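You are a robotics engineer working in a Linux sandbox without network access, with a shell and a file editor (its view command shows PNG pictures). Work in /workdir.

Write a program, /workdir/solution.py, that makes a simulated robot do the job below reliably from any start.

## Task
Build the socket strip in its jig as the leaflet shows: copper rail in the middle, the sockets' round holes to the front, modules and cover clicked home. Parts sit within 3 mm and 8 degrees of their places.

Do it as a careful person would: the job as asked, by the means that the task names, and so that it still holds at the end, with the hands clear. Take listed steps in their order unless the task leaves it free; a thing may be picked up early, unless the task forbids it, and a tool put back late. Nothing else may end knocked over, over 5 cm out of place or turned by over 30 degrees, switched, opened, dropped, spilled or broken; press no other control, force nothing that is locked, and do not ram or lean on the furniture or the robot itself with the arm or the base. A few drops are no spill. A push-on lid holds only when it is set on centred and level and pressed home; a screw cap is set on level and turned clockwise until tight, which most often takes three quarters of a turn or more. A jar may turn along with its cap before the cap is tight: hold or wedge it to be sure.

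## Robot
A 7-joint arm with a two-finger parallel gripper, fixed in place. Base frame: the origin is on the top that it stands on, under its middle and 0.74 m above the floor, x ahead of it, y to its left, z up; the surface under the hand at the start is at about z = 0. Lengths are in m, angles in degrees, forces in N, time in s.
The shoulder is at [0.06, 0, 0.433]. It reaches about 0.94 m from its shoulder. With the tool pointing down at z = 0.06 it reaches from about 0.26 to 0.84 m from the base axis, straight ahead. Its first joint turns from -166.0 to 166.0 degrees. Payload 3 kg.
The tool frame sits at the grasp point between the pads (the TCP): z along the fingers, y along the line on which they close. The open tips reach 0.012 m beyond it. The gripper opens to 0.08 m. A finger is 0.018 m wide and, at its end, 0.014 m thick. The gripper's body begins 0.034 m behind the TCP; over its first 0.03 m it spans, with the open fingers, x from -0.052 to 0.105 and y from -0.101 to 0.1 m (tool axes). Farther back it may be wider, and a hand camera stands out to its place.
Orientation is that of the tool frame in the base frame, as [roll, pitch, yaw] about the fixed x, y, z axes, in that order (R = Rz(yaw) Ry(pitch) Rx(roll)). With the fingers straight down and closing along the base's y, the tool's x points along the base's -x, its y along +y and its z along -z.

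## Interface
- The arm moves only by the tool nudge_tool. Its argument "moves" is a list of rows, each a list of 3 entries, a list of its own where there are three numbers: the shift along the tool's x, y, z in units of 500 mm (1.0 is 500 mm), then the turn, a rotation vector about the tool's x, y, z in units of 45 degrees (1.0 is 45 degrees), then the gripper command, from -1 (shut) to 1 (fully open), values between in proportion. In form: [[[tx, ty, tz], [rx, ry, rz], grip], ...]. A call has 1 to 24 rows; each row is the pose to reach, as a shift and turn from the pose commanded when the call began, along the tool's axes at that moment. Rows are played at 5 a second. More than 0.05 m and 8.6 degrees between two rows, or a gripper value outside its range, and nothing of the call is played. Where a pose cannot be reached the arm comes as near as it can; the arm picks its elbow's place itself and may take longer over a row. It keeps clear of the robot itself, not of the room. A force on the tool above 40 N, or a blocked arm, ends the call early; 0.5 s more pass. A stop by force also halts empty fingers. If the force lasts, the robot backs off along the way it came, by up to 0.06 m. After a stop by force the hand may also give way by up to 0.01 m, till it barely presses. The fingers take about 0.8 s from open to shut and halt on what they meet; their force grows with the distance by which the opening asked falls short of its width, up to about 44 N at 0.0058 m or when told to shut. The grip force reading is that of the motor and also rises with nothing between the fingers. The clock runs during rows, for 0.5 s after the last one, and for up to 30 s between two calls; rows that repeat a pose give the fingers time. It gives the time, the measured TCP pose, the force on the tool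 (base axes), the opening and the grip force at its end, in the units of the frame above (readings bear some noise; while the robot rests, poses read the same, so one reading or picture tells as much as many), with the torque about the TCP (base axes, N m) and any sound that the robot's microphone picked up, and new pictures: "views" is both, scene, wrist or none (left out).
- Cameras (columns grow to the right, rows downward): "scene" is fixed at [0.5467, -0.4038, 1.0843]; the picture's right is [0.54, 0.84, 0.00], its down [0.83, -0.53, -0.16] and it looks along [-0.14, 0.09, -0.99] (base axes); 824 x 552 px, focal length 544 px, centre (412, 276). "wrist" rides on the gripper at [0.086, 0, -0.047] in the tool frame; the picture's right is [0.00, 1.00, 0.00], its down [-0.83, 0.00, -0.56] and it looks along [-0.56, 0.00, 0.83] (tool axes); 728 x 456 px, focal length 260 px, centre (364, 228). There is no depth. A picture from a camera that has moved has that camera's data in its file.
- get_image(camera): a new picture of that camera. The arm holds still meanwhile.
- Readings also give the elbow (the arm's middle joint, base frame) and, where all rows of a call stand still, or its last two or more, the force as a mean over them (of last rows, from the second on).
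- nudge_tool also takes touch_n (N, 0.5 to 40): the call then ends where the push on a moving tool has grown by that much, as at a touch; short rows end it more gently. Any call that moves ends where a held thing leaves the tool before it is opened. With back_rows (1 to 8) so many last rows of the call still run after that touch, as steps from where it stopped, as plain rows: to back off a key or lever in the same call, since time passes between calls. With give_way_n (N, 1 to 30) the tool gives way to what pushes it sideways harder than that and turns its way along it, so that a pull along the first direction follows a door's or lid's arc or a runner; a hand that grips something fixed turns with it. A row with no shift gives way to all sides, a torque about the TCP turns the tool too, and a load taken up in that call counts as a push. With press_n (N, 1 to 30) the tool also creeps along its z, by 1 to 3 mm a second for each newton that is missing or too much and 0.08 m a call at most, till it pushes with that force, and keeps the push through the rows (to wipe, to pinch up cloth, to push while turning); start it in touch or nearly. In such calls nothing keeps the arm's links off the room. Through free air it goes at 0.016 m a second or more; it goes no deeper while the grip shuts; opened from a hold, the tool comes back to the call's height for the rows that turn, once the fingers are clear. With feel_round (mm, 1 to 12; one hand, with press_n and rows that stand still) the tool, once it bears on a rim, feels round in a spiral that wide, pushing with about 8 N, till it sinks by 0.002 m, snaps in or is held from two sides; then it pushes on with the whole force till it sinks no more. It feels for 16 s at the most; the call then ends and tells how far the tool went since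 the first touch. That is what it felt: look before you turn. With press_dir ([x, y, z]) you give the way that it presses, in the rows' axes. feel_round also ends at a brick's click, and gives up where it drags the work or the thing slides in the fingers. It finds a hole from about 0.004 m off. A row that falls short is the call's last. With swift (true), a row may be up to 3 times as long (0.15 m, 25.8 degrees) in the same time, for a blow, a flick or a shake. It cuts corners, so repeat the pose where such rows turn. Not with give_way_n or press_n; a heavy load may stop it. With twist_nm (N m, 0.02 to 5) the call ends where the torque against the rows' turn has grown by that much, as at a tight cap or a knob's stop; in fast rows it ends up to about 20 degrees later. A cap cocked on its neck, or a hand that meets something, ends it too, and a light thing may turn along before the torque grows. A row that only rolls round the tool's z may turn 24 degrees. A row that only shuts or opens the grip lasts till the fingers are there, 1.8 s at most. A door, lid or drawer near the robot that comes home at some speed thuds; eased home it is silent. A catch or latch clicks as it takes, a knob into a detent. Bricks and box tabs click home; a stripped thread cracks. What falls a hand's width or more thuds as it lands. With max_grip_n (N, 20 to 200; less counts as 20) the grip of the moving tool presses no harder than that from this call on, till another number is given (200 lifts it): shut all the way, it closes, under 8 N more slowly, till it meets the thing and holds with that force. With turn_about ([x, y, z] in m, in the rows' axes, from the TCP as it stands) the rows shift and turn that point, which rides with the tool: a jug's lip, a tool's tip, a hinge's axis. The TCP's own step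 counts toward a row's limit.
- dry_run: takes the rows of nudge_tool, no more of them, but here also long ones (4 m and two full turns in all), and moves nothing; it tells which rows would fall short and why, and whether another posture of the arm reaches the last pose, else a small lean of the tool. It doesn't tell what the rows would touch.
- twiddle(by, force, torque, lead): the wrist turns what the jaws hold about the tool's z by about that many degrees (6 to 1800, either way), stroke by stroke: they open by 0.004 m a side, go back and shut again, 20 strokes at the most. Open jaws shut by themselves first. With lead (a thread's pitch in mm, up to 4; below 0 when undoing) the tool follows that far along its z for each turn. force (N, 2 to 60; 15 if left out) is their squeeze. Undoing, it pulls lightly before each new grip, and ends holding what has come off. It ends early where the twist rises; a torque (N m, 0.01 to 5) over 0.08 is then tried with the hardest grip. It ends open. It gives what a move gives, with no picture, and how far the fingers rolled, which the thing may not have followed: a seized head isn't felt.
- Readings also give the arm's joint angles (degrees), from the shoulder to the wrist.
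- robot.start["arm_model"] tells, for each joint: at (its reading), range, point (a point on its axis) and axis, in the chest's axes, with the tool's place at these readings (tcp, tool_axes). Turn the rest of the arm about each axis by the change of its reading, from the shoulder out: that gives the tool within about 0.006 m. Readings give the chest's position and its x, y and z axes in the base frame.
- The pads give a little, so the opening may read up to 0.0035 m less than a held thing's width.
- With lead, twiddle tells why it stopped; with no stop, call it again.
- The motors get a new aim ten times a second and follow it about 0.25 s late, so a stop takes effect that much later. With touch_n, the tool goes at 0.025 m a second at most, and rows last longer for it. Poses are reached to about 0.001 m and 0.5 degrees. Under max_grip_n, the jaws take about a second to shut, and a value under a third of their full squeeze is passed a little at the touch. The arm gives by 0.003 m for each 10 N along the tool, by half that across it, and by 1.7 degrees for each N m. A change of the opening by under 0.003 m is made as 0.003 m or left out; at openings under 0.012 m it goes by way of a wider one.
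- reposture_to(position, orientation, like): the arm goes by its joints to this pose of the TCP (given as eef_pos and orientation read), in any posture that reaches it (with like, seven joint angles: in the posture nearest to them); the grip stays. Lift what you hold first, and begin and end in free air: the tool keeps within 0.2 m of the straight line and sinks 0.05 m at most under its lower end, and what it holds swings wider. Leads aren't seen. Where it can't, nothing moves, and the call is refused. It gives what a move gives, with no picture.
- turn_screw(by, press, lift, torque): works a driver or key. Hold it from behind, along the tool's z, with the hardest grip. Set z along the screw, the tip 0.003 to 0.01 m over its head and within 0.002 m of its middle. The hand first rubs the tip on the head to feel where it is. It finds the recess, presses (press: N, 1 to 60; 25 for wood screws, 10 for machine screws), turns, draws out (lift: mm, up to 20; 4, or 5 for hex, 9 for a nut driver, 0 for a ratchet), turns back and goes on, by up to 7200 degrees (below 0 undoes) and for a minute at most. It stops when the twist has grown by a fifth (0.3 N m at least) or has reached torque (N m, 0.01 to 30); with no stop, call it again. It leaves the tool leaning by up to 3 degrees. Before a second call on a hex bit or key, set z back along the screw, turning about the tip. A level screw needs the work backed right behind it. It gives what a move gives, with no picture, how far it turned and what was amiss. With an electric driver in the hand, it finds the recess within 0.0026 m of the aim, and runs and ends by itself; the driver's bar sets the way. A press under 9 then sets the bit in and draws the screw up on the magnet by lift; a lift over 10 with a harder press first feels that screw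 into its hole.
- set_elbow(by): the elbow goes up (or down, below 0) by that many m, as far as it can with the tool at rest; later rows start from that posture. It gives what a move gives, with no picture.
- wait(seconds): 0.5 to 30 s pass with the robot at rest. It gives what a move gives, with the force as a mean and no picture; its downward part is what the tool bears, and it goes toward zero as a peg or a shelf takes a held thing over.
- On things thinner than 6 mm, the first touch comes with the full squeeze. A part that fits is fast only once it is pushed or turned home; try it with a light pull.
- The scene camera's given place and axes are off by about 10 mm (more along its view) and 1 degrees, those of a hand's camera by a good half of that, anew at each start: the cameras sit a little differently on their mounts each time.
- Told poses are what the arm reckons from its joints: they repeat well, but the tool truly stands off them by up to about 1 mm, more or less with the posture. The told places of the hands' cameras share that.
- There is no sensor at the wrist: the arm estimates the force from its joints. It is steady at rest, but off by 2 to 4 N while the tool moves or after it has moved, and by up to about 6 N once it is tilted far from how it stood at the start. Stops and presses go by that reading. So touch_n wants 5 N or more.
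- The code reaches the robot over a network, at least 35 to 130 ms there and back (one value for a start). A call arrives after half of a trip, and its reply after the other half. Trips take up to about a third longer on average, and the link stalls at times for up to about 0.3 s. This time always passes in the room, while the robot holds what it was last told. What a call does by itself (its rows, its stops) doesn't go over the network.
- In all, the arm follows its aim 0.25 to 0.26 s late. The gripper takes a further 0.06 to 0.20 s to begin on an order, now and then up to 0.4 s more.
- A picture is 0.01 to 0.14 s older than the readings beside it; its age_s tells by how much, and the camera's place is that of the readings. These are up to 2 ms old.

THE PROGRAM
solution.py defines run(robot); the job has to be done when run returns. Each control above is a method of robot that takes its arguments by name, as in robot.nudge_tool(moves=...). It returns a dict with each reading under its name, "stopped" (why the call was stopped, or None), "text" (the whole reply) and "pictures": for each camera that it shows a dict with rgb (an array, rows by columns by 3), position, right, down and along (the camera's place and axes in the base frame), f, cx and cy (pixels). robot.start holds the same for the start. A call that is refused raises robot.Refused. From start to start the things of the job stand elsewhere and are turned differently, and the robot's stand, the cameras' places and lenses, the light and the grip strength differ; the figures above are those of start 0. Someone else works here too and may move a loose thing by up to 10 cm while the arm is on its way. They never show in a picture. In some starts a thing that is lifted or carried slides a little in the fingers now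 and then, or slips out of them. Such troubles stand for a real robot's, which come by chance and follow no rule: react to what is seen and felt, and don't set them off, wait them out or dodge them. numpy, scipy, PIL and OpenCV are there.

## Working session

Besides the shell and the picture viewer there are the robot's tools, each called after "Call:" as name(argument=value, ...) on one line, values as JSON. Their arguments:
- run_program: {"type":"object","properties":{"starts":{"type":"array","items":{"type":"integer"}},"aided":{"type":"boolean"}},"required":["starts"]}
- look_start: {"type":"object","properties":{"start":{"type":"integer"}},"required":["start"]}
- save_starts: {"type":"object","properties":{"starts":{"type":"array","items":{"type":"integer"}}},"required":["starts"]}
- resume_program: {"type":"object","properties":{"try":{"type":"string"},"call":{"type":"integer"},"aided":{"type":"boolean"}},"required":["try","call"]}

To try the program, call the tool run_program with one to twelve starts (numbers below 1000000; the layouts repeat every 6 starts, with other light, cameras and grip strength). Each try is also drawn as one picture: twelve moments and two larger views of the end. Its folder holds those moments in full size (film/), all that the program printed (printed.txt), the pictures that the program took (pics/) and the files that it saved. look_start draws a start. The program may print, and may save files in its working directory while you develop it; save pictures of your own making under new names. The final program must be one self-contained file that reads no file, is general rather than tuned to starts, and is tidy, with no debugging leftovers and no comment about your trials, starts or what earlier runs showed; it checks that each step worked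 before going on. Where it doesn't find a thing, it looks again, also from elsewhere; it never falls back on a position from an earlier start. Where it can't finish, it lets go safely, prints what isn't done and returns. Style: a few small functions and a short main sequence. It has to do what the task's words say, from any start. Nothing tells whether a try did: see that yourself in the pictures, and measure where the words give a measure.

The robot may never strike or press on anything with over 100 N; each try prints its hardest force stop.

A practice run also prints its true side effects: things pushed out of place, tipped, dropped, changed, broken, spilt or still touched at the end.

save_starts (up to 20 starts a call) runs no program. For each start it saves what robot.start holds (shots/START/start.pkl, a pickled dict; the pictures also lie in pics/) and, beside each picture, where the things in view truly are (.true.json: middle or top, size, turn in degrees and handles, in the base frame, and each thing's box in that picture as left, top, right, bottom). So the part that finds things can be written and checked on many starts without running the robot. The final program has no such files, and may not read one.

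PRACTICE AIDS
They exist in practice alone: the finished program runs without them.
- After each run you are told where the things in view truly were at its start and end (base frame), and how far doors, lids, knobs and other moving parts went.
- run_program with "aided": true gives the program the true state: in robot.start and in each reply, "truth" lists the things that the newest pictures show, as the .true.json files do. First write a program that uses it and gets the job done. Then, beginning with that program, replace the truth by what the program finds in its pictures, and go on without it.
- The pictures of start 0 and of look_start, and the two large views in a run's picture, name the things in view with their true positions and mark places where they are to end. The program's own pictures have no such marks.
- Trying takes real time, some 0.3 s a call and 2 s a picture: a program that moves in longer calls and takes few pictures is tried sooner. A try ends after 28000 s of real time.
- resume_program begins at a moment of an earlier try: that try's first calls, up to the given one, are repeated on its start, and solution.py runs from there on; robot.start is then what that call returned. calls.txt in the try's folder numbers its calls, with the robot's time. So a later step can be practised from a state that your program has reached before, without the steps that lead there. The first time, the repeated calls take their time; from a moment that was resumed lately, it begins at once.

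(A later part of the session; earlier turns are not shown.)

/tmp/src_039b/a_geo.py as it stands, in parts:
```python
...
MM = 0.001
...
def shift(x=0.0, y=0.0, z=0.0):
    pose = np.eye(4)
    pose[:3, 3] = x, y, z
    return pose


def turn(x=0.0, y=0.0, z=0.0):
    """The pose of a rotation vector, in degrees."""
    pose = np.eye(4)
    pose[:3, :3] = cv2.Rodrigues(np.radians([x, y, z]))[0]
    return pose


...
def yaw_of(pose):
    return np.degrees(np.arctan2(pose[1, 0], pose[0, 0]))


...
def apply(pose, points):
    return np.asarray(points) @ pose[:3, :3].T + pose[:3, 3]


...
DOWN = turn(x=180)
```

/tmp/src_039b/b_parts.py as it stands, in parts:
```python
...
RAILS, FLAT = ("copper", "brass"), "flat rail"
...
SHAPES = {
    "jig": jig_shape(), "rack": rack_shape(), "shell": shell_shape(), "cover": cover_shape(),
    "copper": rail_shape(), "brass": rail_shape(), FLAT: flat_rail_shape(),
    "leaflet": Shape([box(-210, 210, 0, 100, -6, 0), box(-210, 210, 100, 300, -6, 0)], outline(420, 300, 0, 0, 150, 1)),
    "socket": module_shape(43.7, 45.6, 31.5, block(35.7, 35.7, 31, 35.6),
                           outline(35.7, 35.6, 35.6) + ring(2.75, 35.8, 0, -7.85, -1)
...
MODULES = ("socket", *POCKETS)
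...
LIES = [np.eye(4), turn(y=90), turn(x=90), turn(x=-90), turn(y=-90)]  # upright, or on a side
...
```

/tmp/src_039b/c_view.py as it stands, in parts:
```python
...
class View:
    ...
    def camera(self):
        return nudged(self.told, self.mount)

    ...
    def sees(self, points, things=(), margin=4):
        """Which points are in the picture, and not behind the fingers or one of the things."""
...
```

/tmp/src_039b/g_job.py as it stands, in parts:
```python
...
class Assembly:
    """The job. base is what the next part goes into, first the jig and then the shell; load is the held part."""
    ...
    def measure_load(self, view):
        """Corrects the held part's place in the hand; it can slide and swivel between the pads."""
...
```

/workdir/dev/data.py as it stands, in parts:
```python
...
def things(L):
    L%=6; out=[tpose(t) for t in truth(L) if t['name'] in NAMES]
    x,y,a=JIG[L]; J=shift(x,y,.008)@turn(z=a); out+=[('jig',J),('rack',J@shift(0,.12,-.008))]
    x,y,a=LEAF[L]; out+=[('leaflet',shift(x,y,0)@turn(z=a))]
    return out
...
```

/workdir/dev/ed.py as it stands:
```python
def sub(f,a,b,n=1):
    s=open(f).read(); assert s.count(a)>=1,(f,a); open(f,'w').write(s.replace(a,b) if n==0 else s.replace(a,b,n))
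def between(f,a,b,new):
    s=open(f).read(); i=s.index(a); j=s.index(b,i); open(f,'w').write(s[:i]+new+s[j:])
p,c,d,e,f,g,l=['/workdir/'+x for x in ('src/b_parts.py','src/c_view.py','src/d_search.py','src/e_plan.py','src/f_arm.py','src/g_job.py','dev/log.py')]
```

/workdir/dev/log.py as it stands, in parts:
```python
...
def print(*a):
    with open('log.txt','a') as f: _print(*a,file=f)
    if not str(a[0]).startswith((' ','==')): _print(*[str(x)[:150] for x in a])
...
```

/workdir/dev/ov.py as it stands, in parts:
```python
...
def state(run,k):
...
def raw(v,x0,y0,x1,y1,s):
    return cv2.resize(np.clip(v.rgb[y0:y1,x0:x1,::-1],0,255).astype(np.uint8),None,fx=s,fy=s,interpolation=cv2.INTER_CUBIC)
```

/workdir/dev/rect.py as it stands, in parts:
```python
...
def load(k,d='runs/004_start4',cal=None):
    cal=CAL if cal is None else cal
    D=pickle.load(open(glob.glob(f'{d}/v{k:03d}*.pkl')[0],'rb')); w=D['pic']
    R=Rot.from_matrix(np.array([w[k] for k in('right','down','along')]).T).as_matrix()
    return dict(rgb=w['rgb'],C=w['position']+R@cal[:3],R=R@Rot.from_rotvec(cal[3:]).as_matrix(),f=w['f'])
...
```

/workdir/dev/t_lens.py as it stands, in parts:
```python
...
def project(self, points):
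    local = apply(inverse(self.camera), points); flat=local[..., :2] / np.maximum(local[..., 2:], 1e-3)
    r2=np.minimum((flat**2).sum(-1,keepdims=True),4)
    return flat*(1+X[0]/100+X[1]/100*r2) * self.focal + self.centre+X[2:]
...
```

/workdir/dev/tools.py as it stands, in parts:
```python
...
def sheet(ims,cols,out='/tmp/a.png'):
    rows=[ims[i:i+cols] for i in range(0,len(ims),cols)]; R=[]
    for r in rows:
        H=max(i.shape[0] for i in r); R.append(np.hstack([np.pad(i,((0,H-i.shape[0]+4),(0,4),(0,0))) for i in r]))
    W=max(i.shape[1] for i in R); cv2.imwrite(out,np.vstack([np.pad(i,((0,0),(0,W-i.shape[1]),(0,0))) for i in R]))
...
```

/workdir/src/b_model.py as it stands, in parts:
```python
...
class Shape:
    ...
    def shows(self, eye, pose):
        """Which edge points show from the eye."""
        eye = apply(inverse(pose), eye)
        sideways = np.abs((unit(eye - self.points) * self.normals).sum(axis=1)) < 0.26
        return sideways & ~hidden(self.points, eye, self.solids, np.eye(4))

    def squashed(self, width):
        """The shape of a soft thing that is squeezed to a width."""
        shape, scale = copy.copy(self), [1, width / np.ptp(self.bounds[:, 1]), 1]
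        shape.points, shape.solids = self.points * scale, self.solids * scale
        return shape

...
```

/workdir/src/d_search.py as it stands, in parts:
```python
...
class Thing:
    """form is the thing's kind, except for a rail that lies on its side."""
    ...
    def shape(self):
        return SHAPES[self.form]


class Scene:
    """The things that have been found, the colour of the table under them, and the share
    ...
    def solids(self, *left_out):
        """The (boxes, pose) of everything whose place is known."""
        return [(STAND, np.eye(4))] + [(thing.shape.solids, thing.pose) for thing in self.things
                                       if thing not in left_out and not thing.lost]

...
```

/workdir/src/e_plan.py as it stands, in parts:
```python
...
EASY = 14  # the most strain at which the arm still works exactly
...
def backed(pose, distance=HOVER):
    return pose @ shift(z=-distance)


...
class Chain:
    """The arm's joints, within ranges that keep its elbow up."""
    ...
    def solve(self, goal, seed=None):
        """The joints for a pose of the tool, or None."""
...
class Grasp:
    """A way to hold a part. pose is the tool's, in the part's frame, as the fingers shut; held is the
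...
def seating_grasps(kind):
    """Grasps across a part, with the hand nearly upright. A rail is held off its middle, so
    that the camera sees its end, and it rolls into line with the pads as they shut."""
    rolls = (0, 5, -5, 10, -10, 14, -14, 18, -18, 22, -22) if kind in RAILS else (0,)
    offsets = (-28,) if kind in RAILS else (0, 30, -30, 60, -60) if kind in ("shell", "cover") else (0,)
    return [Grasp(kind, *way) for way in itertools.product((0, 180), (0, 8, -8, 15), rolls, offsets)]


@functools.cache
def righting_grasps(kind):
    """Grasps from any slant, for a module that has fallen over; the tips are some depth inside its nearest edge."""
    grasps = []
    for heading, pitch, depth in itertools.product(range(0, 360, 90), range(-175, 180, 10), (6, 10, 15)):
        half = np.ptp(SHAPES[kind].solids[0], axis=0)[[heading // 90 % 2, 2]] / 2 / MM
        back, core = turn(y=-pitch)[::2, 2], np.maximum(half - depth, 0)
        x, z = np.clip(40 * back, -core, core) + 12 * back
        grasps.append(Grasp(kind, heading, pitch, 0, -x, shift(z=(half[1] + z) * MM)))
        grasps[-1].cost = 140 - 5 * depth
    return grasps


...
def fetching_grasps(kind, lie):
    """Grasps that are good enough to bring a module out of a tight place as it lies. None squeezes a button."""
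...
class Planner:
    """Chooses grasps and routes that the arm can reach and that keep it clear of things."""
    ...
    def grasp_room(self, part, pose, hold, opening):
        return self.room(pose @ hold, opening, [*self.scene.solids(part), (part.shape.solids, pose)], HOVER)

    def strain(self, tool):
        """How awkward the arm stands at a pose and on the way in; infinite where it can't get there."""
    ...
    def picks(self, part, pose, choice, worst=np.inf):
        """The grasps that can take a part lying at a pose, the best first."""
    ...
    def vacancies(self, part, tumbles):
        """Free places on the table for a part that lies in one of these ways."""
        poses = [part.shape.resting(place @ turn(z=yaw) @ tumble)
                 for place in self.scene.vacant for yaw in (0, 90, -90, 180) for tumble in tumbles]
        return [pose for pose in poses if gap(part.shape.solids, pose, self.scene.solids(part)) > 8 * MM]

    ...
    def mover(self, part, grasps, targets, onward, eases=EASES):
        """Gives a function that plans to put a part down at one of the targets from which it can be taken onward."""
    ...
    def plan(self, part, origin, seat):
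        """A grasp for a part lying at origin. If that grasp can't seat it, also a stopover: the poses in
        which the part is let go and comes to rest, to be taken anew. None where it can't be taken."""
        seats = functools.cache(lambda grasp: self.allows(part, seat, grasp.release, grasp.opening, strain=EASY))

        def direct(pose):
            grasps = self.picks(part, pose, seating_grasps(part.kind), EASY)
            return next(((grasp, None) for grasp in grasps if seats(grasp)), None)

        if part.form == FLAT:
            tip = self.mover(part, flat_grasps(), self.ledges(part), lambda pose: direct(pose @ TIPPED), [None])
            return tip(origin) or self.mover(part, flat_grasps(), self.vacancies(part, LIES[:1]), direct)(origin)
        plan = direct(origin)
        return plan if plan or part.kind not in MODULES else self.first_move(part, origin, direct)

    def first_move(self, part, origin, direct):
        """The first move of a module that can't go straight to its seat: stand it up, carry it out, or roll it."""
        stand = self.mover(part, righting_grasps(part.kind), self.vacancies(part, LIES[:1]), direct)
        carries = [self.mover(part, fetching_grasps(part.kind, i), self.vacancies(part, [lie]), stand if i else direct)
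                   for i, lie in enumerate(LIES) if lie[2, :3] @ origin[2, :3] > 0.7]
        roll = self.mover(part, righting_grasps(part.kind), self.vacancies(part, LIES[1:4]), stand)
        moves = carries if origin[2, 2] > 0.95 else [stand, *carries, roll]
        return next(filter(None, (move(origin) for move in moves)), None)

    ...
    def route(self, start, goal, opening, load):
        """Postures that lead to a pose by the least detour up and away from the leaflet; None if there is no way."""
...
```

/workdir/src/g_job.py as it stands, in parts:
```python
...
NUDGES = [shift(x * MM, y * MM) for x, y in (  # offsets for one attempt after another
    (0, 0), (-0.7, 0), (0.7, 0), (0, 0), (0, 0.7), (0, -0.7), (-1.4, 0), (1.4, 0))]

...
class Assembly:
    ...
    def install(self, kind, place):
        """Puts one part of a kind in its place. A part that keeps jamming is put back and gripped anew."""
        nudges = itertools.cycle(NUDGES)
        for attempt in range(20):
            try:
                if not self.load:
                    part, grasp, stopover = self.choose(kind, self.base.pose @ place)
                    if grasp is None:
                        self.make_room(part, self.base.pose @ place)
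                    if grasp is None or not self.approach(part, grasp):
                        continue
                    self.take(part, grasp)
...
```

```bash
cd /workdir; cat > dev/t_wide.py <<'E'
exec(open('/workdir/dev/t_plan.py').read().split("if __name__")[0])
def bad(Ls):
    for L in Ls:
        for things_,i,seat,vac,L in pickle.load(open(f'/tmp/bad{L}.pkl','rb')):
            sc=Scene(); sc.things=[Thing(k,p) for k,p in things_]; sc.vacant=vac
            pl=Planner(Chain(pickle.load(open(f'/workdir/shots/{L}/start.pkl','rb'))),sc); pl.margin=1.2*MM
            yield L,pl,sc.things[i],seat
if __name__=='__main__':
  rng=np.random.default_rng(0); G={}
  for L,pl,t,seat in bad(map(int,sys.argv[1:])):
    if t.kind not in G:
        G[t.kind]=[Grasp(t.kind,90*rng.integers(4)+rng.uniform(-35,35),rng.uniform(-40,75),rng.uniform(-45,45),rng.uniform(-5,18),shift(z=rng.uniform(26,36)*MM)) for _ in range(12000)]
    P=t.pose; old=[g for g in fetching_grasps(t.kind,0) if pl.grasp_room(t,P,g.pose,g.opening)>1.2*MM]
    oldik=sum(pl.strain(P@g.pose)<np.inf for g in old[::max(1,len(old)//40)])
    room=[g for g in G[t.kind] if pl.grasp_room(t,P,g.pose,g.opening)>1.2*MM]; n=len(room); room=room[:60]
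    ik=[g for g in room if pl.strain(P@g.pose)<np.inf]
    ch=pl.chain; ch.low[2:5],ch.high[2:5]=(-75,20,-150),(75,173,150); ch.low[5]=-31
    ik2=[g for g in room if pl.strain(P@g.pose)<np.inf]
    print(L,t.kind,(P[:2,3]*1000).round(),round(yaw_of(P)),'old',len(old),oldik,'wide',n,len(ik),len(ik2),[g.way for g in sorted(ik or ik2 or room,key=lambda g:abs(g.way[2]))[:3]],flush=True)
E
(python dev/t_wide.py 1 2 3 > /tmp/o1 2>&1 & python dev/t_wide.py 4 5 > /tmp/o2 2>&1; wait); cat /tmp/o1 /tmp/o2
```

```text
1 socket [ 178. -857.] 71 old 1077 0 wide 3444 0 0 [(25, -3, 0, 8), (192, 6, 0, 10), (181, -4, -1, 15)]
1 socket [ 155. -865.] 67 old 1167 0 wide 3752 0 0 [(25, -3, 0, 8), (192, 6, 0, 10), (181, -4, -1, 15)]
1 socket [ 180. -852.] 76 old 1000 0 wide 3144 0 0 [(25, -3, 0, 8), (192, 6, 0, 10), (181, -4, -1, 15)]
1 socket [ 216. -873.] 99 old 1408 0 wide 4613 0 0 [(25, -3, 0, 8), (181, -4, -1, 15), (81, 9, -1, 17)]
1 switch [ 139. -130.] 115 old 0 0 wide 3 3 3 [(-7, 57, 4, 10), (-2, 60, 7, 11), (58, 59, 17, 17)]
1 boot [ 103. -128.] 116 old 0 0 wide 5 5 5 [(-23, 61, 5, 12), (3, 57, -9, 15), (-27, 62, 13, 10)]
1 boot [ 140. -131.] 127 old 0 0 wide 19 19 19 [(-15, 55, -4, 14), (-23, 61, 5, 12), (-25, 54, 6, 14)]
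1 boot [  81. -142.] 116 old 0 0 wide 30 30 30 [(-7, 53, 1, 14), (-6, 62, 1, 1), (-15, 52, -2, 10)]
2 socket [169. -76.] 26 old 0 0 wide 0 0 0 []
2 socket [192. -97.] 21 old 0 0 wide 19 18 19 [(122, 46, 6, 16), (151, 36, -11, 14), (112, 54, 13, 17)]
2 socket [173. -63.] 1 old 0 0 wide 0 0 0 []
3 socket [211.  26.] 7 old 0 0 wide 1 0 0 [(1, -8, -24, 7)]
3 socket [218.  36.] 16 old 1 0 wide 7 1 2 [(-10, -14, -19, 16)]
3 socket [209.  37.] 6 old 1 0 wide 6 0 3 [(9, -16, -11, 3), (2, -15, -15, 5), (3, -12, -17, 6)]
3 socket [254.  62.] 5 old 25 0 wide 114 9 15 [(260, 30, 1, 10), (258, 37, 2, 13), (251, 49, 7, 6)]
3 socket [218.  17.] 6 old 3 0 wide 7 1 0 [(1, -10, -29, 8)]
3 socket [312.  44.] 14 old 0 0 wide 0 0 0 []
3 socket [182.  12.] 7 old 0 0 wide 0 0 0 []
3 socket [220.  44.] 10 old 3 0 wide 14 2 3 [(6, -11, -12, 9), (1, -10, -29, 8)]
3 socket [161. -51.] 10 old 1 0 wide 15 9 10 [(153, 54, 0, 11), (153, 56, 0, 11), (161, 55, -6, 14)]
4 socket [ 117. -115.] 0 old 0 0 wide 0 0 0 []
4 socket [163.  37.] 35 old 0 0 wide 0 0 0 []
4 surge [694.  11.] -25 old 16 0 wide 95 2 3 [(197, 30, -23, 5), (212, 22, -29, 15)]
5 socket [ 130. -129.] -7 old 0 0 wide 10 10 10 [(96, 56, 0, 13), (109, 59, 0, 14), (99, 58, 1, 12)]
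5 socket [164. -95.] 8 old 0 0 wide 1 1 1 [(162, 52, -21, 14)]
5 socket [157. -81.] 6 old 0 0 wide 0 0 0 []
5 socket [164. -50.] 1 old 0 0 wide 0 0 0 []
5 socket [176. -90.] 13 old 0 0 wide 0 0 0 []
5 socket [ 139. -114.] 11 old 0 0 wide 0 0 0 []
5 socket [255.  17.] 4 old 1 0 wide 8 0 0 [(252, 40, 7, 15), (251, 36, 8, 10), (248, 49, 10, 5)]
5 socket [159.  15.] 9 old 0 0 wide 0 0 0 []
5 socket [210.  17.] 13 old 1 0 wide 2 0 0 [(-16, 0, -22, 2), (-6, -4, -25, 6)]
5 socket [ 143. -114.] -3 old 0 0 wide 3 3 3 [(172, 60, -2, 15), (165, 62, -7, 13), (184, 60, -13, 12)]
5 socket [219.  23.] 2 old 2 0 wide 10 0 0 [(9, -1, -12, 9), (-2, -1, -14, 13), (6, 0, -15, 10)]
5 socket [224.  -3.] 17 old 1 0 wide 0 0 0 []
5 socket [228.  19.] 12 old 1 0 wide 8 0 0 [(-2, -1, -14, 13), (-3, 0, -15, 8), (-5, 1, -16, 7)]
```

```bash
cd /workdir; cat > dev/t_wide2.py <<'E'
exec(open('/workdir/dev/t_wide.py').read().split("if __name__=='__main__':\n  rng")[0])
@functools.cache
def fam(kind,twists,rolls,pitches,depths):
    grasps = []
    for heading, twist, roll, pitch, depth in itertools.product(range(0, 360, 90), twists, rolls, pitches, depths):
        half = np.ptp(SHAPES[kind].solids[0], axis=0)[[heading // 90 % 2, 2]] / 2 / MM
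        back, core = turn(y=-pitch)[::2, 2], np.maximum(half - depth, 0)
        x, z = np.clip(40 * back, -core, core) + 12 * back
        grasps.append(Grasp(kind, heading+twist, pitch, roll, -x, shift(z=(half[1] + z) * MM)))
    return grasps
F={'right':((0,),(0,),tuple(range(-175,180,10)),(6,10,15)),
 'tw':((0,15,-15,30,-30),(0,),tuple(range(-25,80,10)),(6,10)),
 'twr':((0,15,-15,30,-30),(0,15,-15,30,-30),tuple(range(-25,80,10)),(6,10))}
for L,pl,t,seat in bad(map(int,sys.argv[1:])):
    P=t.pose; out=[]
    if np.linalg.norm(P[:2,3])>.85: continue
    for n,f in F.items():
        room=[g for g in fam(t.kind,*f) if pl.grasp_room(t,P,g.pose,g.opening)>1.2*MM]
        ik=[g for g in room[:40] if pl.strain(P@g.pose)<np.inf]; out+=[n,len(room),len(ik),[g.way for g in ik[:1]]]
    print(L,t.kind,(P[:2,3]*1000).round(),round(yaw_of(P)),*out,flush=True)
E
(python dev/t_wide2.py 1 2 3 > /tmp/o1 2>&1 & python dev/t_wide2.py 4 5 > /tmp/o2 2>&1; wait); cat /tmp/o1 /tmp/o2
```

```text
1 switch [ 139. -130.] 115 right 0 0 [] tw 0 0 [] twr 2 2 [(-15, 55, 15, 14)]
1 boot [ 103. -128.] 116 right 0 0 [] tw 0 0 [] twr 0 0 []
1 boot [ 140. -131.] 127 right 0 0 [] tw 0 0 [] twr 0 0 []
1 boot [  81. -142.] 116 right 1 1 [(0, 55, 0, 12)] tw 3 3 [(0, 55, 0, 12)] twr 3 3 [(0, 55, 0, 12)]
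2 socket [169. -76.] 26 right 0 0 [] tw 0 0 [] twr 0 0 []
2 socket [192. -97.] 21 right 0 0 [] tw 2 2 [(120, 45, 0, 25)] twr 32 32 [(0, -25, 30, -20)]
2 socket [173. -63.] 1 right 0 0 [] tw 0 0 [] twr 2 2 [(0, -25, 30, -20)]
3 socket [211.  26.] 7 right 0 0 [] tw 0 0 [] twr 3 0 []
3 socket [218.  36.] 16 right 0 0 [] tw 0 0 [] twr 4 2 [(0, -15, -30, -13)]
3 socket [209.  37.] 6 right 0 0 [] tw 0 0 [] twr 1 0 []
3 socket [254.  62.] 5 right 0 0 [] tw 10 4 [(255, 55, 0, 26)] twr 26 11 [(90, -25, 15, -21)]
3 socket [218.  17.] 6 right 0 0 [] tw 2 0 [] twr 6 0 []
3 socket [312.  44.] 14 right 0 0 [] tw 0 0 [] twr 0 0 []
3 socket [182.  12.] 7 right 0 0 [] tw 0 0 [] twr 0 0 []
3 socket [220.  44.] 10 right 0 0 [] tw 0 0 [] twr 5 3 [(0, -15, -30, -13)]
3 socket [161. -51.] 10 right 1 0 [] tw 2 2 [(150, 55, 0, 25)] twr 6 5 [(180, 45, -15, 24)]
4 socket [ 117. -115.] 0 right 0 0 [] tw 0 0 [] twr 0 0 []
4 socket [163.  37.] 35 right 0 0 [] tw 0 0 [] twr 2 1 [(150, 45, -15, 24)]
4 surge [694.  11.] -25 right 0 0 [] tw 0 0 [] twr 29 2 [(30, -25, 30, -5)]
5 socket [ 130. -129.] -7 right 2 2 [(90, 55, 0, 26)] tw 7 7 [(90, 55, 0, 26)] twr 15 15 [(90, 55, 0, 26)]
5 socket [164. -95.] 8 right 0 0 [] tw 2 2 [(105, 55, 0, 26)] twr 6 6 [(0, -25, 15, -20)]
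5 socket [157. -81.] 6 right 0 0 [] tw 0 0 [] twr 0 0 []
5 socket [164. -50.] 1 right 0 0 [] tw 0 0 [] twr 0 0 []
5 socket [176. -90.] 13 right 1 1 [(90, 55, 0, 26)] tw 1 1 [(90, 55, 0, 26)] twr 7 5 [(0, -25, 30, -20)]
5 socket [ 139. -114.] 11 right 0 0 [] tw 0 0 [] twr 1 1 [(60, 55, 15, 26)]
5 socket [255.  17.] 4 right 0 0 [] tw 0 0 [] twr 8 1 [(240, 55, 15, 26)]
5 socket [159.  15.] 9 right 0 0 [] tw 0 0 [] twr 0 0 []
5 socket [210.  17.] 13 right 0 0 [] tw 0 0 [] twr 2 0 []
5 socket [ 143. -114.] -3 right 0 0 [] tw 2 2 [(165, 55, 0, 25)] twr 9 9 [(105, 55, 15, 26)]
5 socket [219.  23.] 2 right 0 0 [] tw 0 0 [] twr 3 0 []
5 socket [224.  -3.] 17 right 0 0 [] tw 0 0 [] twr 1 0 []
5 socket [228.  19.] 12 right 0 0 [] tw 0 0 [] twr 4 0 []
```

```bash
cd /workdir; python - <<'E'
import glob,re,collections
N=[(0,0),(-.7,0),(.7,0),(0,0),(0,.7),(0,-.7),(-1.4,0),(1.4,0)]
tot=collections.Counter()
for f in sorted(glob.glob('runs/03[2-9]*/log.txt')+glob.glob('runs/040*/log.txt')):
    n=0; out=[]
    for line in open(f):
        if line.startswith('=='): n=0; kind=line.split()[1]; seq=''
        if line.startswith('  plan') and n: seq+='|'
        if line.startswith('  load'): n+=1
        if "didn't go in" in line: seq+='x'
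        if line.startswith('  sits'):
            tot[kind]+=1
            if 'x' in seq: out.append(f'{kind} {seq}{N[(n-1)%8]}')
    if out: print(f[5:16],out)
print(tot)
E
```

```text
035_start1/ ['socket xxxxxxxx(0, 0)']
035_start2/ ['socket x(-0.7, 0)']
036_start34 ['socket xxx|(0, 0)']
036_start35 ['charger xxx|(0, 0)']
036_start38 ['socket x(-0.7, 0)']
037_start1/ ['socket xx(0.7, 0)']
038_start16 ['socket x(-0.7, 0)']
039_start47 ['socket x(-0.7, 0)']
040_start49 ['shell xxx(0, 0)', 'socket xx(0.7, 0)', 'socket xxxx|xxx|(1.4, 0)', 'boot xxx|xxx|x(1.4, 0)']
040_start51 ['boot xxxx|x(0, -0.7)']
040_start55 ['socket x(-0.7, 0)']
040_start58 ['boot xx|x(0, 0)']
040_start60 ['charger x(-0.7, 0)']
040_start62 ['socket x(-0.7, 0)']
Counter({'socket': 187, 'brass': 111, 'shell': 60, 'copper': 57, 'charger': 40, 'surge': 38, 'switch': 37, 'breaker': 37, 'boot': 35, 'cover': 35})
```

```bash
cd /workdir; cat > dev/t_boot.py <<'E'
exec(open('/workdir/dev/ov.py').read())
exec(open('/workdir/src/f_arm.py').read()); exec(open('/workdir/src/g_job.py').read())
ims=[]
for run,k in (('040_start49',80),('040_start49',84),('040_start51',56),('040_start56',54)):
    v,s=state(run,k); A=Assembly.__new__(Assembly); A.scene=s; A.load=s.load; P0=s.load.pose; A.measure_load(v); sh=s.load.shape.squashed(v.opening)
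    c=v.project(apply(P0,[[-.008,0,.014]]))[0].astype(int)
    r=raw(v,c[0]-70,c[1]-70,c[0]+70,c[1]+70,2.3); r=np.clip((r/255.)**.55*255,0,255).astype(np.uint8); ims.append(r)
    for P in (P0,s.load.pose):
        im=r.copy(); pts=apply(P,sh.points); m=v.sees(pts)&sh.shows(v.camera[:3,3],P)
        for p in v.project(pts[m]): cv2.circle(im,tuple(np.round(((p-(c-70)+.5)*2.3-.5)*8).astype(int)),7,(0,255,0),-1,cv2.LINE_AA,3)
        ims.append(im)
sheet(ims,3)
E
python dev/t_boot.py
```

```text
(no output)
```

View /tmp/a.png

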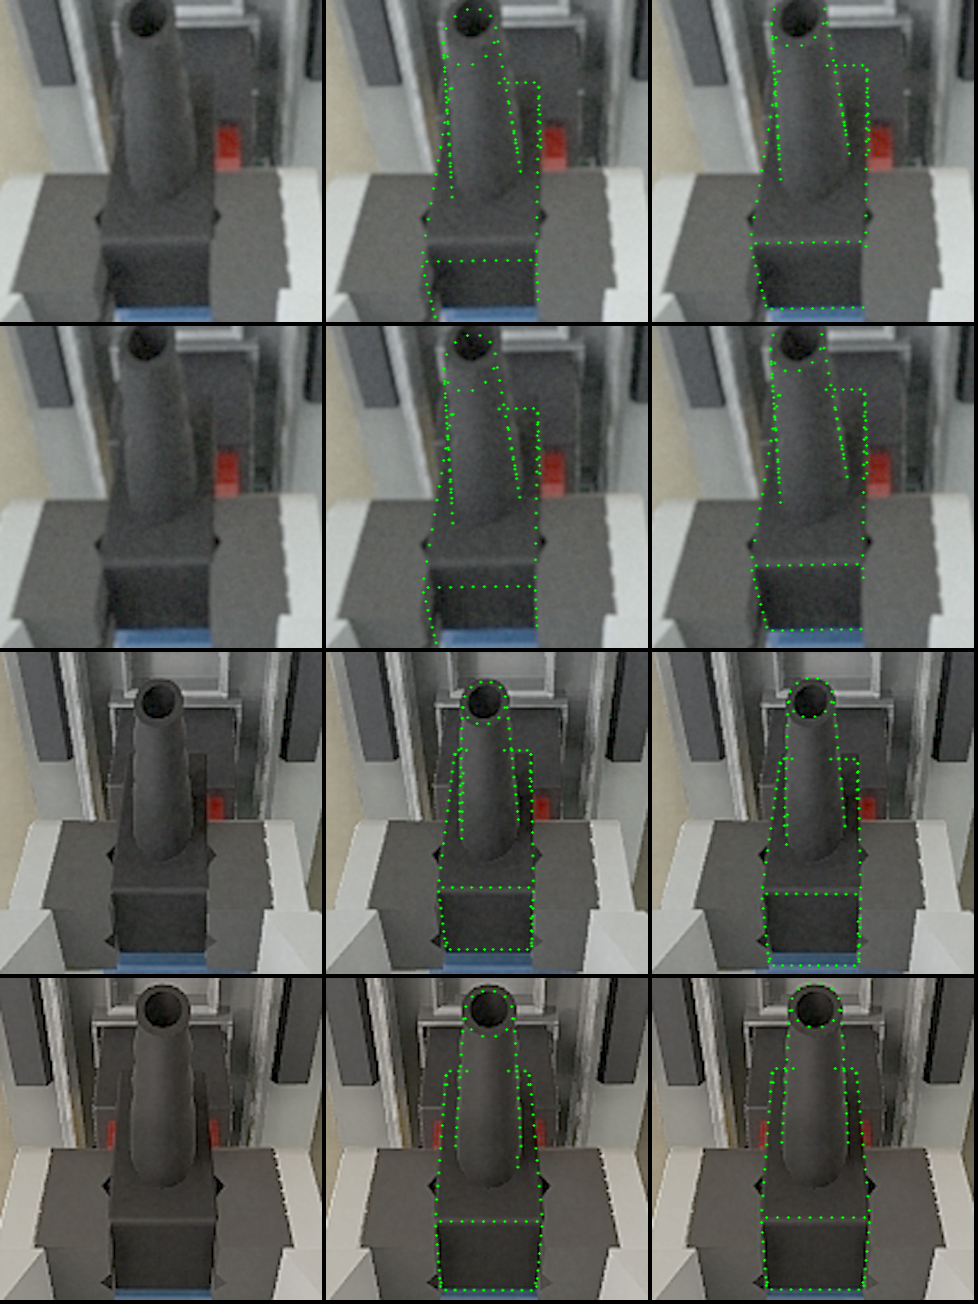

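```bash
cd /workdir; grep -rl feel_round old dev src runs/*/calls.txt 2>/dev/null | head; ls old dev; awk '/== boot/{p=1} p' runs/040_start49/log.txt | grep -E "push_home|didn't|load|find" | cut -c1-110 | head -48; cat dev/drop3.py
```

```text
dev:
arm0.py
calib0.py
data.py
drop.py
drop2.py
drop3.py
e1.py
e2.py
e3.py
e4.py
ed.py
l.sh
l_cover.py
l_jig.py
l_mod.py
l_rail.py
l_shell.py
log.py
mk.sh
mont.py
ov.py
pics.py
rect.py
res.py
t_57.py
t_acc.py
t_boot.py
t_cal.py
t_case.py
t_case2.py
t_ins.py
t_joint.py
t_joint2.py
t_lens.py
t_moved.py
t_near.py
t_near2.py
t_plan.py
t_right.py
t_search.py
t_tip.py
t_wide.py
t_wide2.py
tomo.py
tools.py
x0.py
x1.py
xlib.py

old:
src1
  find boot [(0.54, 0.54)] (127.8,-180.8,-0.0) yaw 114.4 tilt 0.0 [ 1.5 -0.3 -0.  -0.  -0.   0.6] 1s
  find boot [(0.69, 0.69)] (300.3,-694.0,-0.0) yaw 0.4 tilt 0.0 [ 0.7  0.8 -0.  -0.   0.   0.2] 2s
  load [-2.8  0.4 -1.2 -0.1  1.3 -0. ] 0.27 [(0.42, [-2.8, 0.4, -1.2, -0.1, 1.3, -0.0])]
    move push_home [-0.3 -0.1 -4.7  0.3 -0.1  0.1] t885 F[2.0, 1.2, 1.6] w13.8 g41.8 stopped=stopped in row 4:
    move push_home [-0.1 -0.1 -1.9 -0.1  0.   0.1] t886 F[2.9, 3.4, 5.8] w13.8 g42.2
    move push_home [ 0.2 -0.2 -3.8 -0.1  0.   0.1] t887 F[1.3, 4.5, 10.1] w13.8 g42.0
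    move push_home [ 0.2 -0.2 -5.7 -0.2 -0.1  0.1] t887 F[0.8, 6.6, 14.6] w13.8 g42.3
    move push_home [ 0.7  0.4 -0.4 -0.1  0.2  0.1] t889 F[1.8, 1.0, 7.6] w13.8 g41.8
    move push_home [ 0.8  0.6  0.5 -0.1  0.3  0.1] t890 F[1.6, 0.6, 0.5] w13.8 g42.1
boot: it didn't go in
  load [-1.1  0.2 -2.6 -0.  -1.1 -0.2] 0.29 [(0.4, [-1.1, 0.2, -2.6, -0.0, -1.1, -0.2])]
    move push_home [-0.2 -0.4 -5.5  0.   0.1 -0. ] t897 F[2.8, -0.5, 0.7] w13.5 g42.1 stopped=stopped in row 4
    move push_home [ 0.  -0.4 -1.9  0.  -0.  -0.1] t898 F[2.3, 1.2, 4.2] w13.5 g41.2
    move push_home [ 0.3 -0.5 -3.8  0.  -0.1 -0.1] t898 F[1.8, 3.0, 8.6] w13.5 g41.5
    move push_home [ 0.5 -0.6 -5.5  0.1 -0.  -0.1] t899 F[2.5, 2.9, 12.2] w13.5 g42.4
    move push_home [ 1.  -0.6 -5.5  0.1  0.1 -0.1] t900 F[2.6, 1.8, 11.7] w13.5 g41.9
    move push_home [ 0.8 -0.5 -0.2  0.1  0.3 -0. ] t902 F[3.9, -2.0, 2.2] w13.5 g42.1
boot: it didn't go in
  load [ 0.1 -0.   0.  -0.   0.  -0.1] 0.38 [(0.38, [-0.1, -0.0, 0.1, -0.0, 0.1, -0.1])]
    move push_home [ 0.7 -0.  -6.1  0.   0.1  0.1] t909 F[1.4, -0.1, 1.1] w13.5 g41.9 stopped=stopped in row 4
    move push_home [ 0.7  0.1 -1.9  0.1  0.2  0.1] t910 F[2.1, -0.8, 3.9] w13.5 g42.1
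    move push_home [ 0.7 -0.  -3.9  0.   0.2  0.1] t910 F[0.6, -0.3, 7.8] w13.5 g42.3
    move push_home [ 1.  -0.  -5.8  0.1 -0.   0. ] t911 F[1.4, 2.8, 12.5] w13.5 g42.1
    move push_home [ 1.2  0.1 -5.9  0.1  0.1  0.1] t912 F[1.6, 1.7, 12.0] w13.5 g41.8
    move push_home [-0.2  0.1 -0.2  0.   0.1  0.1] t913 F[1.8, -0.3, 0.6] w13.5 g42.1
boot: it didn't go in
  find boot [(0.71, 0.71)] (305.4,-694.6,-0.0) yaw 1.1 tilt 0.0 [ 5.1 -0.6 -0.   0.   0.   0.7] 2s
  load [-2.5  0.2 -1.9 -0.   1.7  0.1] 0.23 [(0.35, [-2.5, 0.2, -1.9, -0.0, 1.7, 0.1])]
    move push_home [ 0.   0.  -4.6  0.1  0.2 -0. ] t942 F[0.8, 0.9, 1.4] w13.5 g41.7 stopped=stopped in row 4:
    move push_home [ 0.2  0.  -1.9 -0.   0.1 -0. ] t943 F[0.4, 2.3, 5.1] w13.5 g42.0
    move push_home [ 0.5 -0.1 -3.8 -0.  -0.1 -0. ] t944 F[1.0, 2.4, 8.7] w13.5 g42.1
    move push_home [ 0.9 -0.  -5.8 -0.  -0.2 -0. ] t944 F[0.4, 4.2, 13.0] w13.5 g42.4
    move push_home [ 1.4  0.6 -0.7  0.1  0.2 -0. ] t946 F[1.2, -1.5, 2.5] w13.5 g42.3
    move push_home [ 1.4  0.3  0.7 -0.   0.3  0.1] t947 F[0.7, -3.4, -1.2] w13.5 g41.8
boot: it didn't go in
  load [-0.2  0.1  0.1 -0.   0.   0.2] 0.34 [(0.36, [-1.6, 0.3, 0.6, -0.1, 0.8, -0.0])]
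    move push_home [-0.1 -0.4 -5.2 -0.   0.4 -0. ] t954 F[2.6, 0.7, 1.5] w13.5 g41.6 stopped=stopped in row 4:
    move push_home [ 0.4 -0.4 -1.8 -0.1 -0.3 -0.1] t954 F[1.7, 2.3, 4.9] w13.5 g42.1
    move push_home [ 0.4 -0.4 -3.8 -0.  -0.2 -0.1] t955 F[2.4, 2.3, 8.3] w13.5 g42.4
    move push_home [ 0.8 -0.6 -5.5 -0.  -0.3 -0.1] t956 F[2.0, 4.1, 12.7] w13.5 g42.1
    move push_home [ 1.3  0.3 -1.  -0.   0.2 -0.1] t957 F[2.0, -2.7, 1.9] w13.5 g42.1
    move push_home [ 1.3  0.1  0.7 -0.   0.2 -0.1] t958 F[1.3, -3.5, -1.8] w13.5 g42.2
boot: it didn't go in
  load [-0.1  0.   0.  -0.   0.   0. ] 0.36 [(0.38, [-1.1, 0.2, 0.4, -0.0, 0.7, -0.0])]
    move push_home [ 0.8 -0.4 -4.9  0.1 -0.2 -0.1] t968 F[2.9, -0.4, 0.5] w13.5 g41.8 stopped=stopped in row 4
    move push_home [ 0.8 -0.3 -2.   0.2 -0.1 -0.1] t969 F[3.7, -0.8, 3.3] w13.5 g41.7
    move push_home [ 1.3 -0.2 -3.5  0.2 -0.1 -0.1] t970 F[3.4, -0.8, 5.8] w13.5 g42.0
    move push_home [ 1.4 -0.1 -4.9  0.2  0.1 -0.1] t971 F[3.0, -2.1, 8.0] w13.5 g41.9

# ======== forced tumbles ========
_dropped=set(); _rng=[None]
@_wrap(Assembly,'take')
def _(old,s,part,grasp):
    old(s,part,grasp)
    if _rng[0] is None: _rng[0]=np.random.default_rng(int(time.time()*1000)%100000)
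    r=_rng[0]
    if part.kind in MODULES and part.kind not in _dropped:
        _dropped.add(part.kind); J=s.base.pose
        to=(J[:3,3]-s.arm.aim[:3,3])*[1,1,0]
        d=unit(to)*r.uniform(0,30)*MM+[0,0,r.uniform(10,25)*MM]
        rot=[r.choice([-1,1])*r.uniform(0,22),r.uniform(10,25),r.uniform(-6,6)]
        goal=shift(*d)@s.arm.aim@turn(*rot)
        q=s.arm.chain.solve(goal)
        if q is None or not s.planner.clear(s.arm.joints,q,s.arm.width,part,MM): rot=[0,0,0]; goal=raised(s.arm.aim,.02)
        print('  DROP',d*1000,np.round(rot))
        s.arm.move(goal,rest=1); s.arm.grip(s.arm.width+.016); s.arm.grip(0); s.arm.emptied=True; s.check_load()
```

```bash
cd /workdir; grep -h "  plan" runs/039*/log.txt runs/040*/log.txt | awk '$(NF-1)=="1.2"' | cut -c1-150 | head; cp -r src /tmp/src_040; python - <<'E'
exec(open('dev/ed.py').read())
sub(e,'''    offsets = (-28,) if kind in RAILS else''','''    offsets = (-28, -69) if kind in RAILS else''')
between(e,'def righting_grasps(kind):','@functools.cache\ndef flat_grasps','''def edge_grasps(kind, skews=(0,)):
    """Grasps from any slant, with the tips some depth inside a module's nearest edge, and the hand skewed to it."""
    grasps, ways = [], itertools.product(range(0, 360, 90), range(-175, 180, 10), (6, 10, 15), skews, skews)
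    for heading, pitch, depth, twist, roll in ways:
        half = np.ptp(SHAPES[kind].solids[0], axis=0)[[heading // 90 % 2, 2]] / 2 / MM
        back, core = turn(y=-pitch)[::2, 2], np.maximum(half - depth, 0)
        x, z = np.clip(40 * back, -core, core) + 12 * back
        grasps.append(Grasp(kind, heading + twist, pitch, roll, -x, shift(z=(half[1] + z) * MM)))
        grasps[-1].cost = 140 - 5 * depth + abs(twist) + 2 * abs(roll)
    return grasps


''')
sub(e,'''        def direct(pose):
            grasps = self.picks(part, pose, seating_grasps(part.kind), EASY)''','''        def direct(pose, worst=EASY):
            grasps = self.picks(part, pose, seating_grasps(part.kind), worst)''')
sub(e,'''        plan = direct(origin)
        return plan if plan or part.kind not in MODULES else self.first_move(part, origin, direct)
''','''        if part.kind in MODULES:
            return direct(origin) or self.first_move(part, origin, direct)
        return direct(origin) or direct(origin, np.inf)
''')
between(e,'''        stand = self.mover(part, righting_grasps''','''        return next(filter(None''','''        stand, snatch = (self.mover(part, edge_grasps(part.kind, skews), self.vacancies(part, LIES[:1]), direct)
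                         for skews in ((0,), (0, 15, -15, 30, -30)))
        carries = [self.mover(part, fetching_grasps(part.kind, i), self.vacancies(part, [lie]), stand if i else direct)
                   for i, lie in enumerate(LIES) if lie[2, :3] @ origin[2, :3] > 0.7]
        roll = self.mover(part, edge_grasps(part.kind), self.vacancies(part, LIES[1:4]), stand)
        moves = [*carries, snatch] if origin[2, 2] > 0.95 else [stand, *carries, roll]
''')
sub(e,'''        """The first move of a module that can't go straight to its seat: stand it up, carry it out, or roll it."""''',
'''        """The first move of a module that can't go straight to its seat: stand it up, carry it out,
        roll it onto another side, or snatch it out of a corner by its edge."""''')
sub(g,'''    (0, 0), (-0.7, 0), (0.7, 0), (0, 0), (0, 0.7), (0, -0.7), (-1.4, 0), (1.4, 0))]''',
'''    (0, 0), (-0.7, 0), (0.7, 0), (0, 0), (1.4, 0), (-1.4, 0), (0, 0.7), (0, -0.7), (2.1, 0), (-2.1, 0))]''')
sub(g,'for attempt in range(20):','for attempt in range(30):')
E
grep -rn righting_grasps src dev/*.py | cut -c1-80
cat > dev/t_bad.py <<'E'
exec(open('/workdir/dev/t_wide.py').read().split("if __name__=='__main__':\n  rng")[0])
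for L,pl,t,seat in bad(map(int,sys.argv[1:])):
    P=t.pose; t0=time.time()
    if np.linalg.norm(P[:2,3])>.85: continue
    for pl.margin in (2.5*MM,1.2*MM):
        plan=pl.plan(t,P,seat)
        if plan: break
    r=plan and pl.route(pl.chain.solve(shift(.4,-.25,.15)@turn(z=180)@DOWN),backed(P@plan[0].pose),.06,None)
    print(L,t.kind,(P[:2,3]*1000).round(),round(yaw_of(P)),plan and (plan[0].way,pl.chain.solve(P@plan[0].pose).round(),r and len(r)),f'{time.time()-t0:.0f}s',flush=True)
E
(timeout 570 python dev/t_bad.py 1 2 3 4 > /tmp/o1 2>&1 & timeout 570 python dev/t_bad.py 5 > /tmp/o2 2>&1; wait); cat /tmp/o1 /tmp/o2
```

```text
  plan socket (163.5,-56.9,30.9) yaw -150.8 tilt 1.8 None  1.2 78s
  plan socket (226.7,-85.8,31.0) yaw 5.1 tilt 2.5 None  1.2 125s
  plan copper (450.0,-45.5,11.6) yaw -179.9 tilt 11.5 None  1.2 57s
  plan copper (431.3,-48.5,8.5) yaw -179.8 tilt 11.4 None  1.2 63s
  plan copper (427.9,-48.9,5.1) yaw -179.8 tilt 0.7 None  1.2 76s
  plan socket (221.6,8.0,0.0) yaw 15.7 tilt 0.0 None  1.2 8s
1 switch [ 139. -130.] 115 ((75, 55, -15, 18), array([-17.,  43., -12., 152., -15.,  40., -15.]), 2) 41s
1 boot [ 103. -128.] 116 None 37s
1 boot [ 140. -131.] 127 None 37s
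1 boot [  81. -142.] 116 ((0, 55, 0, 12), array([-65.,  42.,  -5., 150.,  -3.,  42.,  -4.]), 2) 19s
2 socket [169. -76.] 26 None 40s
2 socket [192. -97.] 21 ((120, 55, 0, 26), array([-39.,  42.,   1., 145.,   1.,  48.,   1.]), 1) 20s
2 socket [173. -63.] 1 ((120, 55, 15, 26), array([-40.,  42.,   2., 150.,   2.,  45.,  12.]), 1) 21s
3 socket [211.  26.] 7 None 40s
3 socket [218.  36.] 16 ((0, -15, -30, -13), array([  69.,   42.,  -30.,  166.,  -36.,    3., -123.]), 3) 45s
3 socket [209.  37.] 6 None 41s
3 socket [254.  62.] 5 ((255, 55, 0, 22), array([ 67.,  45., -18., 147., -19.,  40., -10.]), None) 36s
3 socket [218.  17.] 6 None 42s
3 socket [312.  44.] 14 None 40s
3 socket [182.  12.] 7 None 40s
3 socket [220.  44.] 10 ((0, -15, -30, -13), array([  66.,   40.,  -25.,  166.,  -18.,    6., -133.]), None) 45s
3 socket [161. -51.] 10 ((150, 55, 0, 21), array([-20.,  42.,  -2., 153.,  -1.,  40.,  -1.]), 2) 19s
5 socket [ 130. -129.] -7 ((90, 55, 0, 22), array([-95.,  43.,  11., 150.,   6.,  41.,   7.]), 2) 21s
5 socket [164. -95.] 8 ((105, 55, 0, 26), array([-66.,  42.,   7., 150.,   4.,  43.,   5.]), 1) 20s
5 socket [157. -81.] 6 None 36s
5 socket [164. -50.] 1 None 37s
5 socket [176. -90.] 13 ((105, 55, -15, 26), array([-78.,  43.,  13., 150.,   7.,  42.,  -1.]), 1) 19s
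5 socket [ 139. -114.] 11 ((60, 55, 15, 26), array([-89.,  43.,  10., 150.,   5.,  43.,  17.]), 2) 39s
5 socket [255.  17.] 4 ((240, 55, 15, 26), array([ 67.,  46., -22., 151., -26.,  36.,   1.]), None) 26s
5 socket [159.  15.] 9 None 40s
5 socket [210.  17.] 13 None 39s
5 socket [ 143. -114.] -3 ((165, 55, 0, 25), array([-20.,  42., -11., 151.,  -6.,  41.,  -7.]), 1) 20s
5 socket [219.  23.] 2 None 41s
5 socket [224.  -3.] 17 None 43s
5 socket [228.  19.] 12 None 41s
```

```bash
cd /workdir; ls; ls dev src; cat dev/mk.sh; wc -l src/*
```

```text
__pycache__
dev
old
pics
runs
shots
solution.py
src
start0
dev:
arm0.py
calib0.py
data.py
drop.py
drop2.py
drop3.py
e1.py
e2.py
e3.py
e4.py
ed.py
l.sh
l_cover.py
l_jig.py
l_mod.py
l_rail.py
l_shell.py
log.py
mk.sh
mont.py
ov.py
pics.py
rect.py
res.py
t_57.py
t_acc.py
t_bad.py
t_boot.py
t_cal.py
t_case.py
t_case2.py
t_ins.py
t_joint.py
t_joint2.py
t_lens.py
t_moved.py
t_near.py
t_near2.py
t_plan.py
t_right.py
t_search.py
t_tip.py
t_wide.py
t_wide2.py
tomo.py
tools.py
x0.py
x1.py
xlib.py

src:
a_geo.py
b_model.py
b_parts.py
c_view.py
d_search.py
e_plan.py
f_arm.py
g_job.py
#!/bin/bash
cd /workdir; cat src/[a-g]_*.py "$@" > solution.py; python -m py_compile solution.py
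   57 src/a_geo.py
   91 src/b_model.py
  136 src/b_parts.py
  124 src/c_view.py
  203 src/d_search.py
  306 src/e_plan.py
   79 src/f_arm.py
  397 src/g_job.py
 1393 total
```

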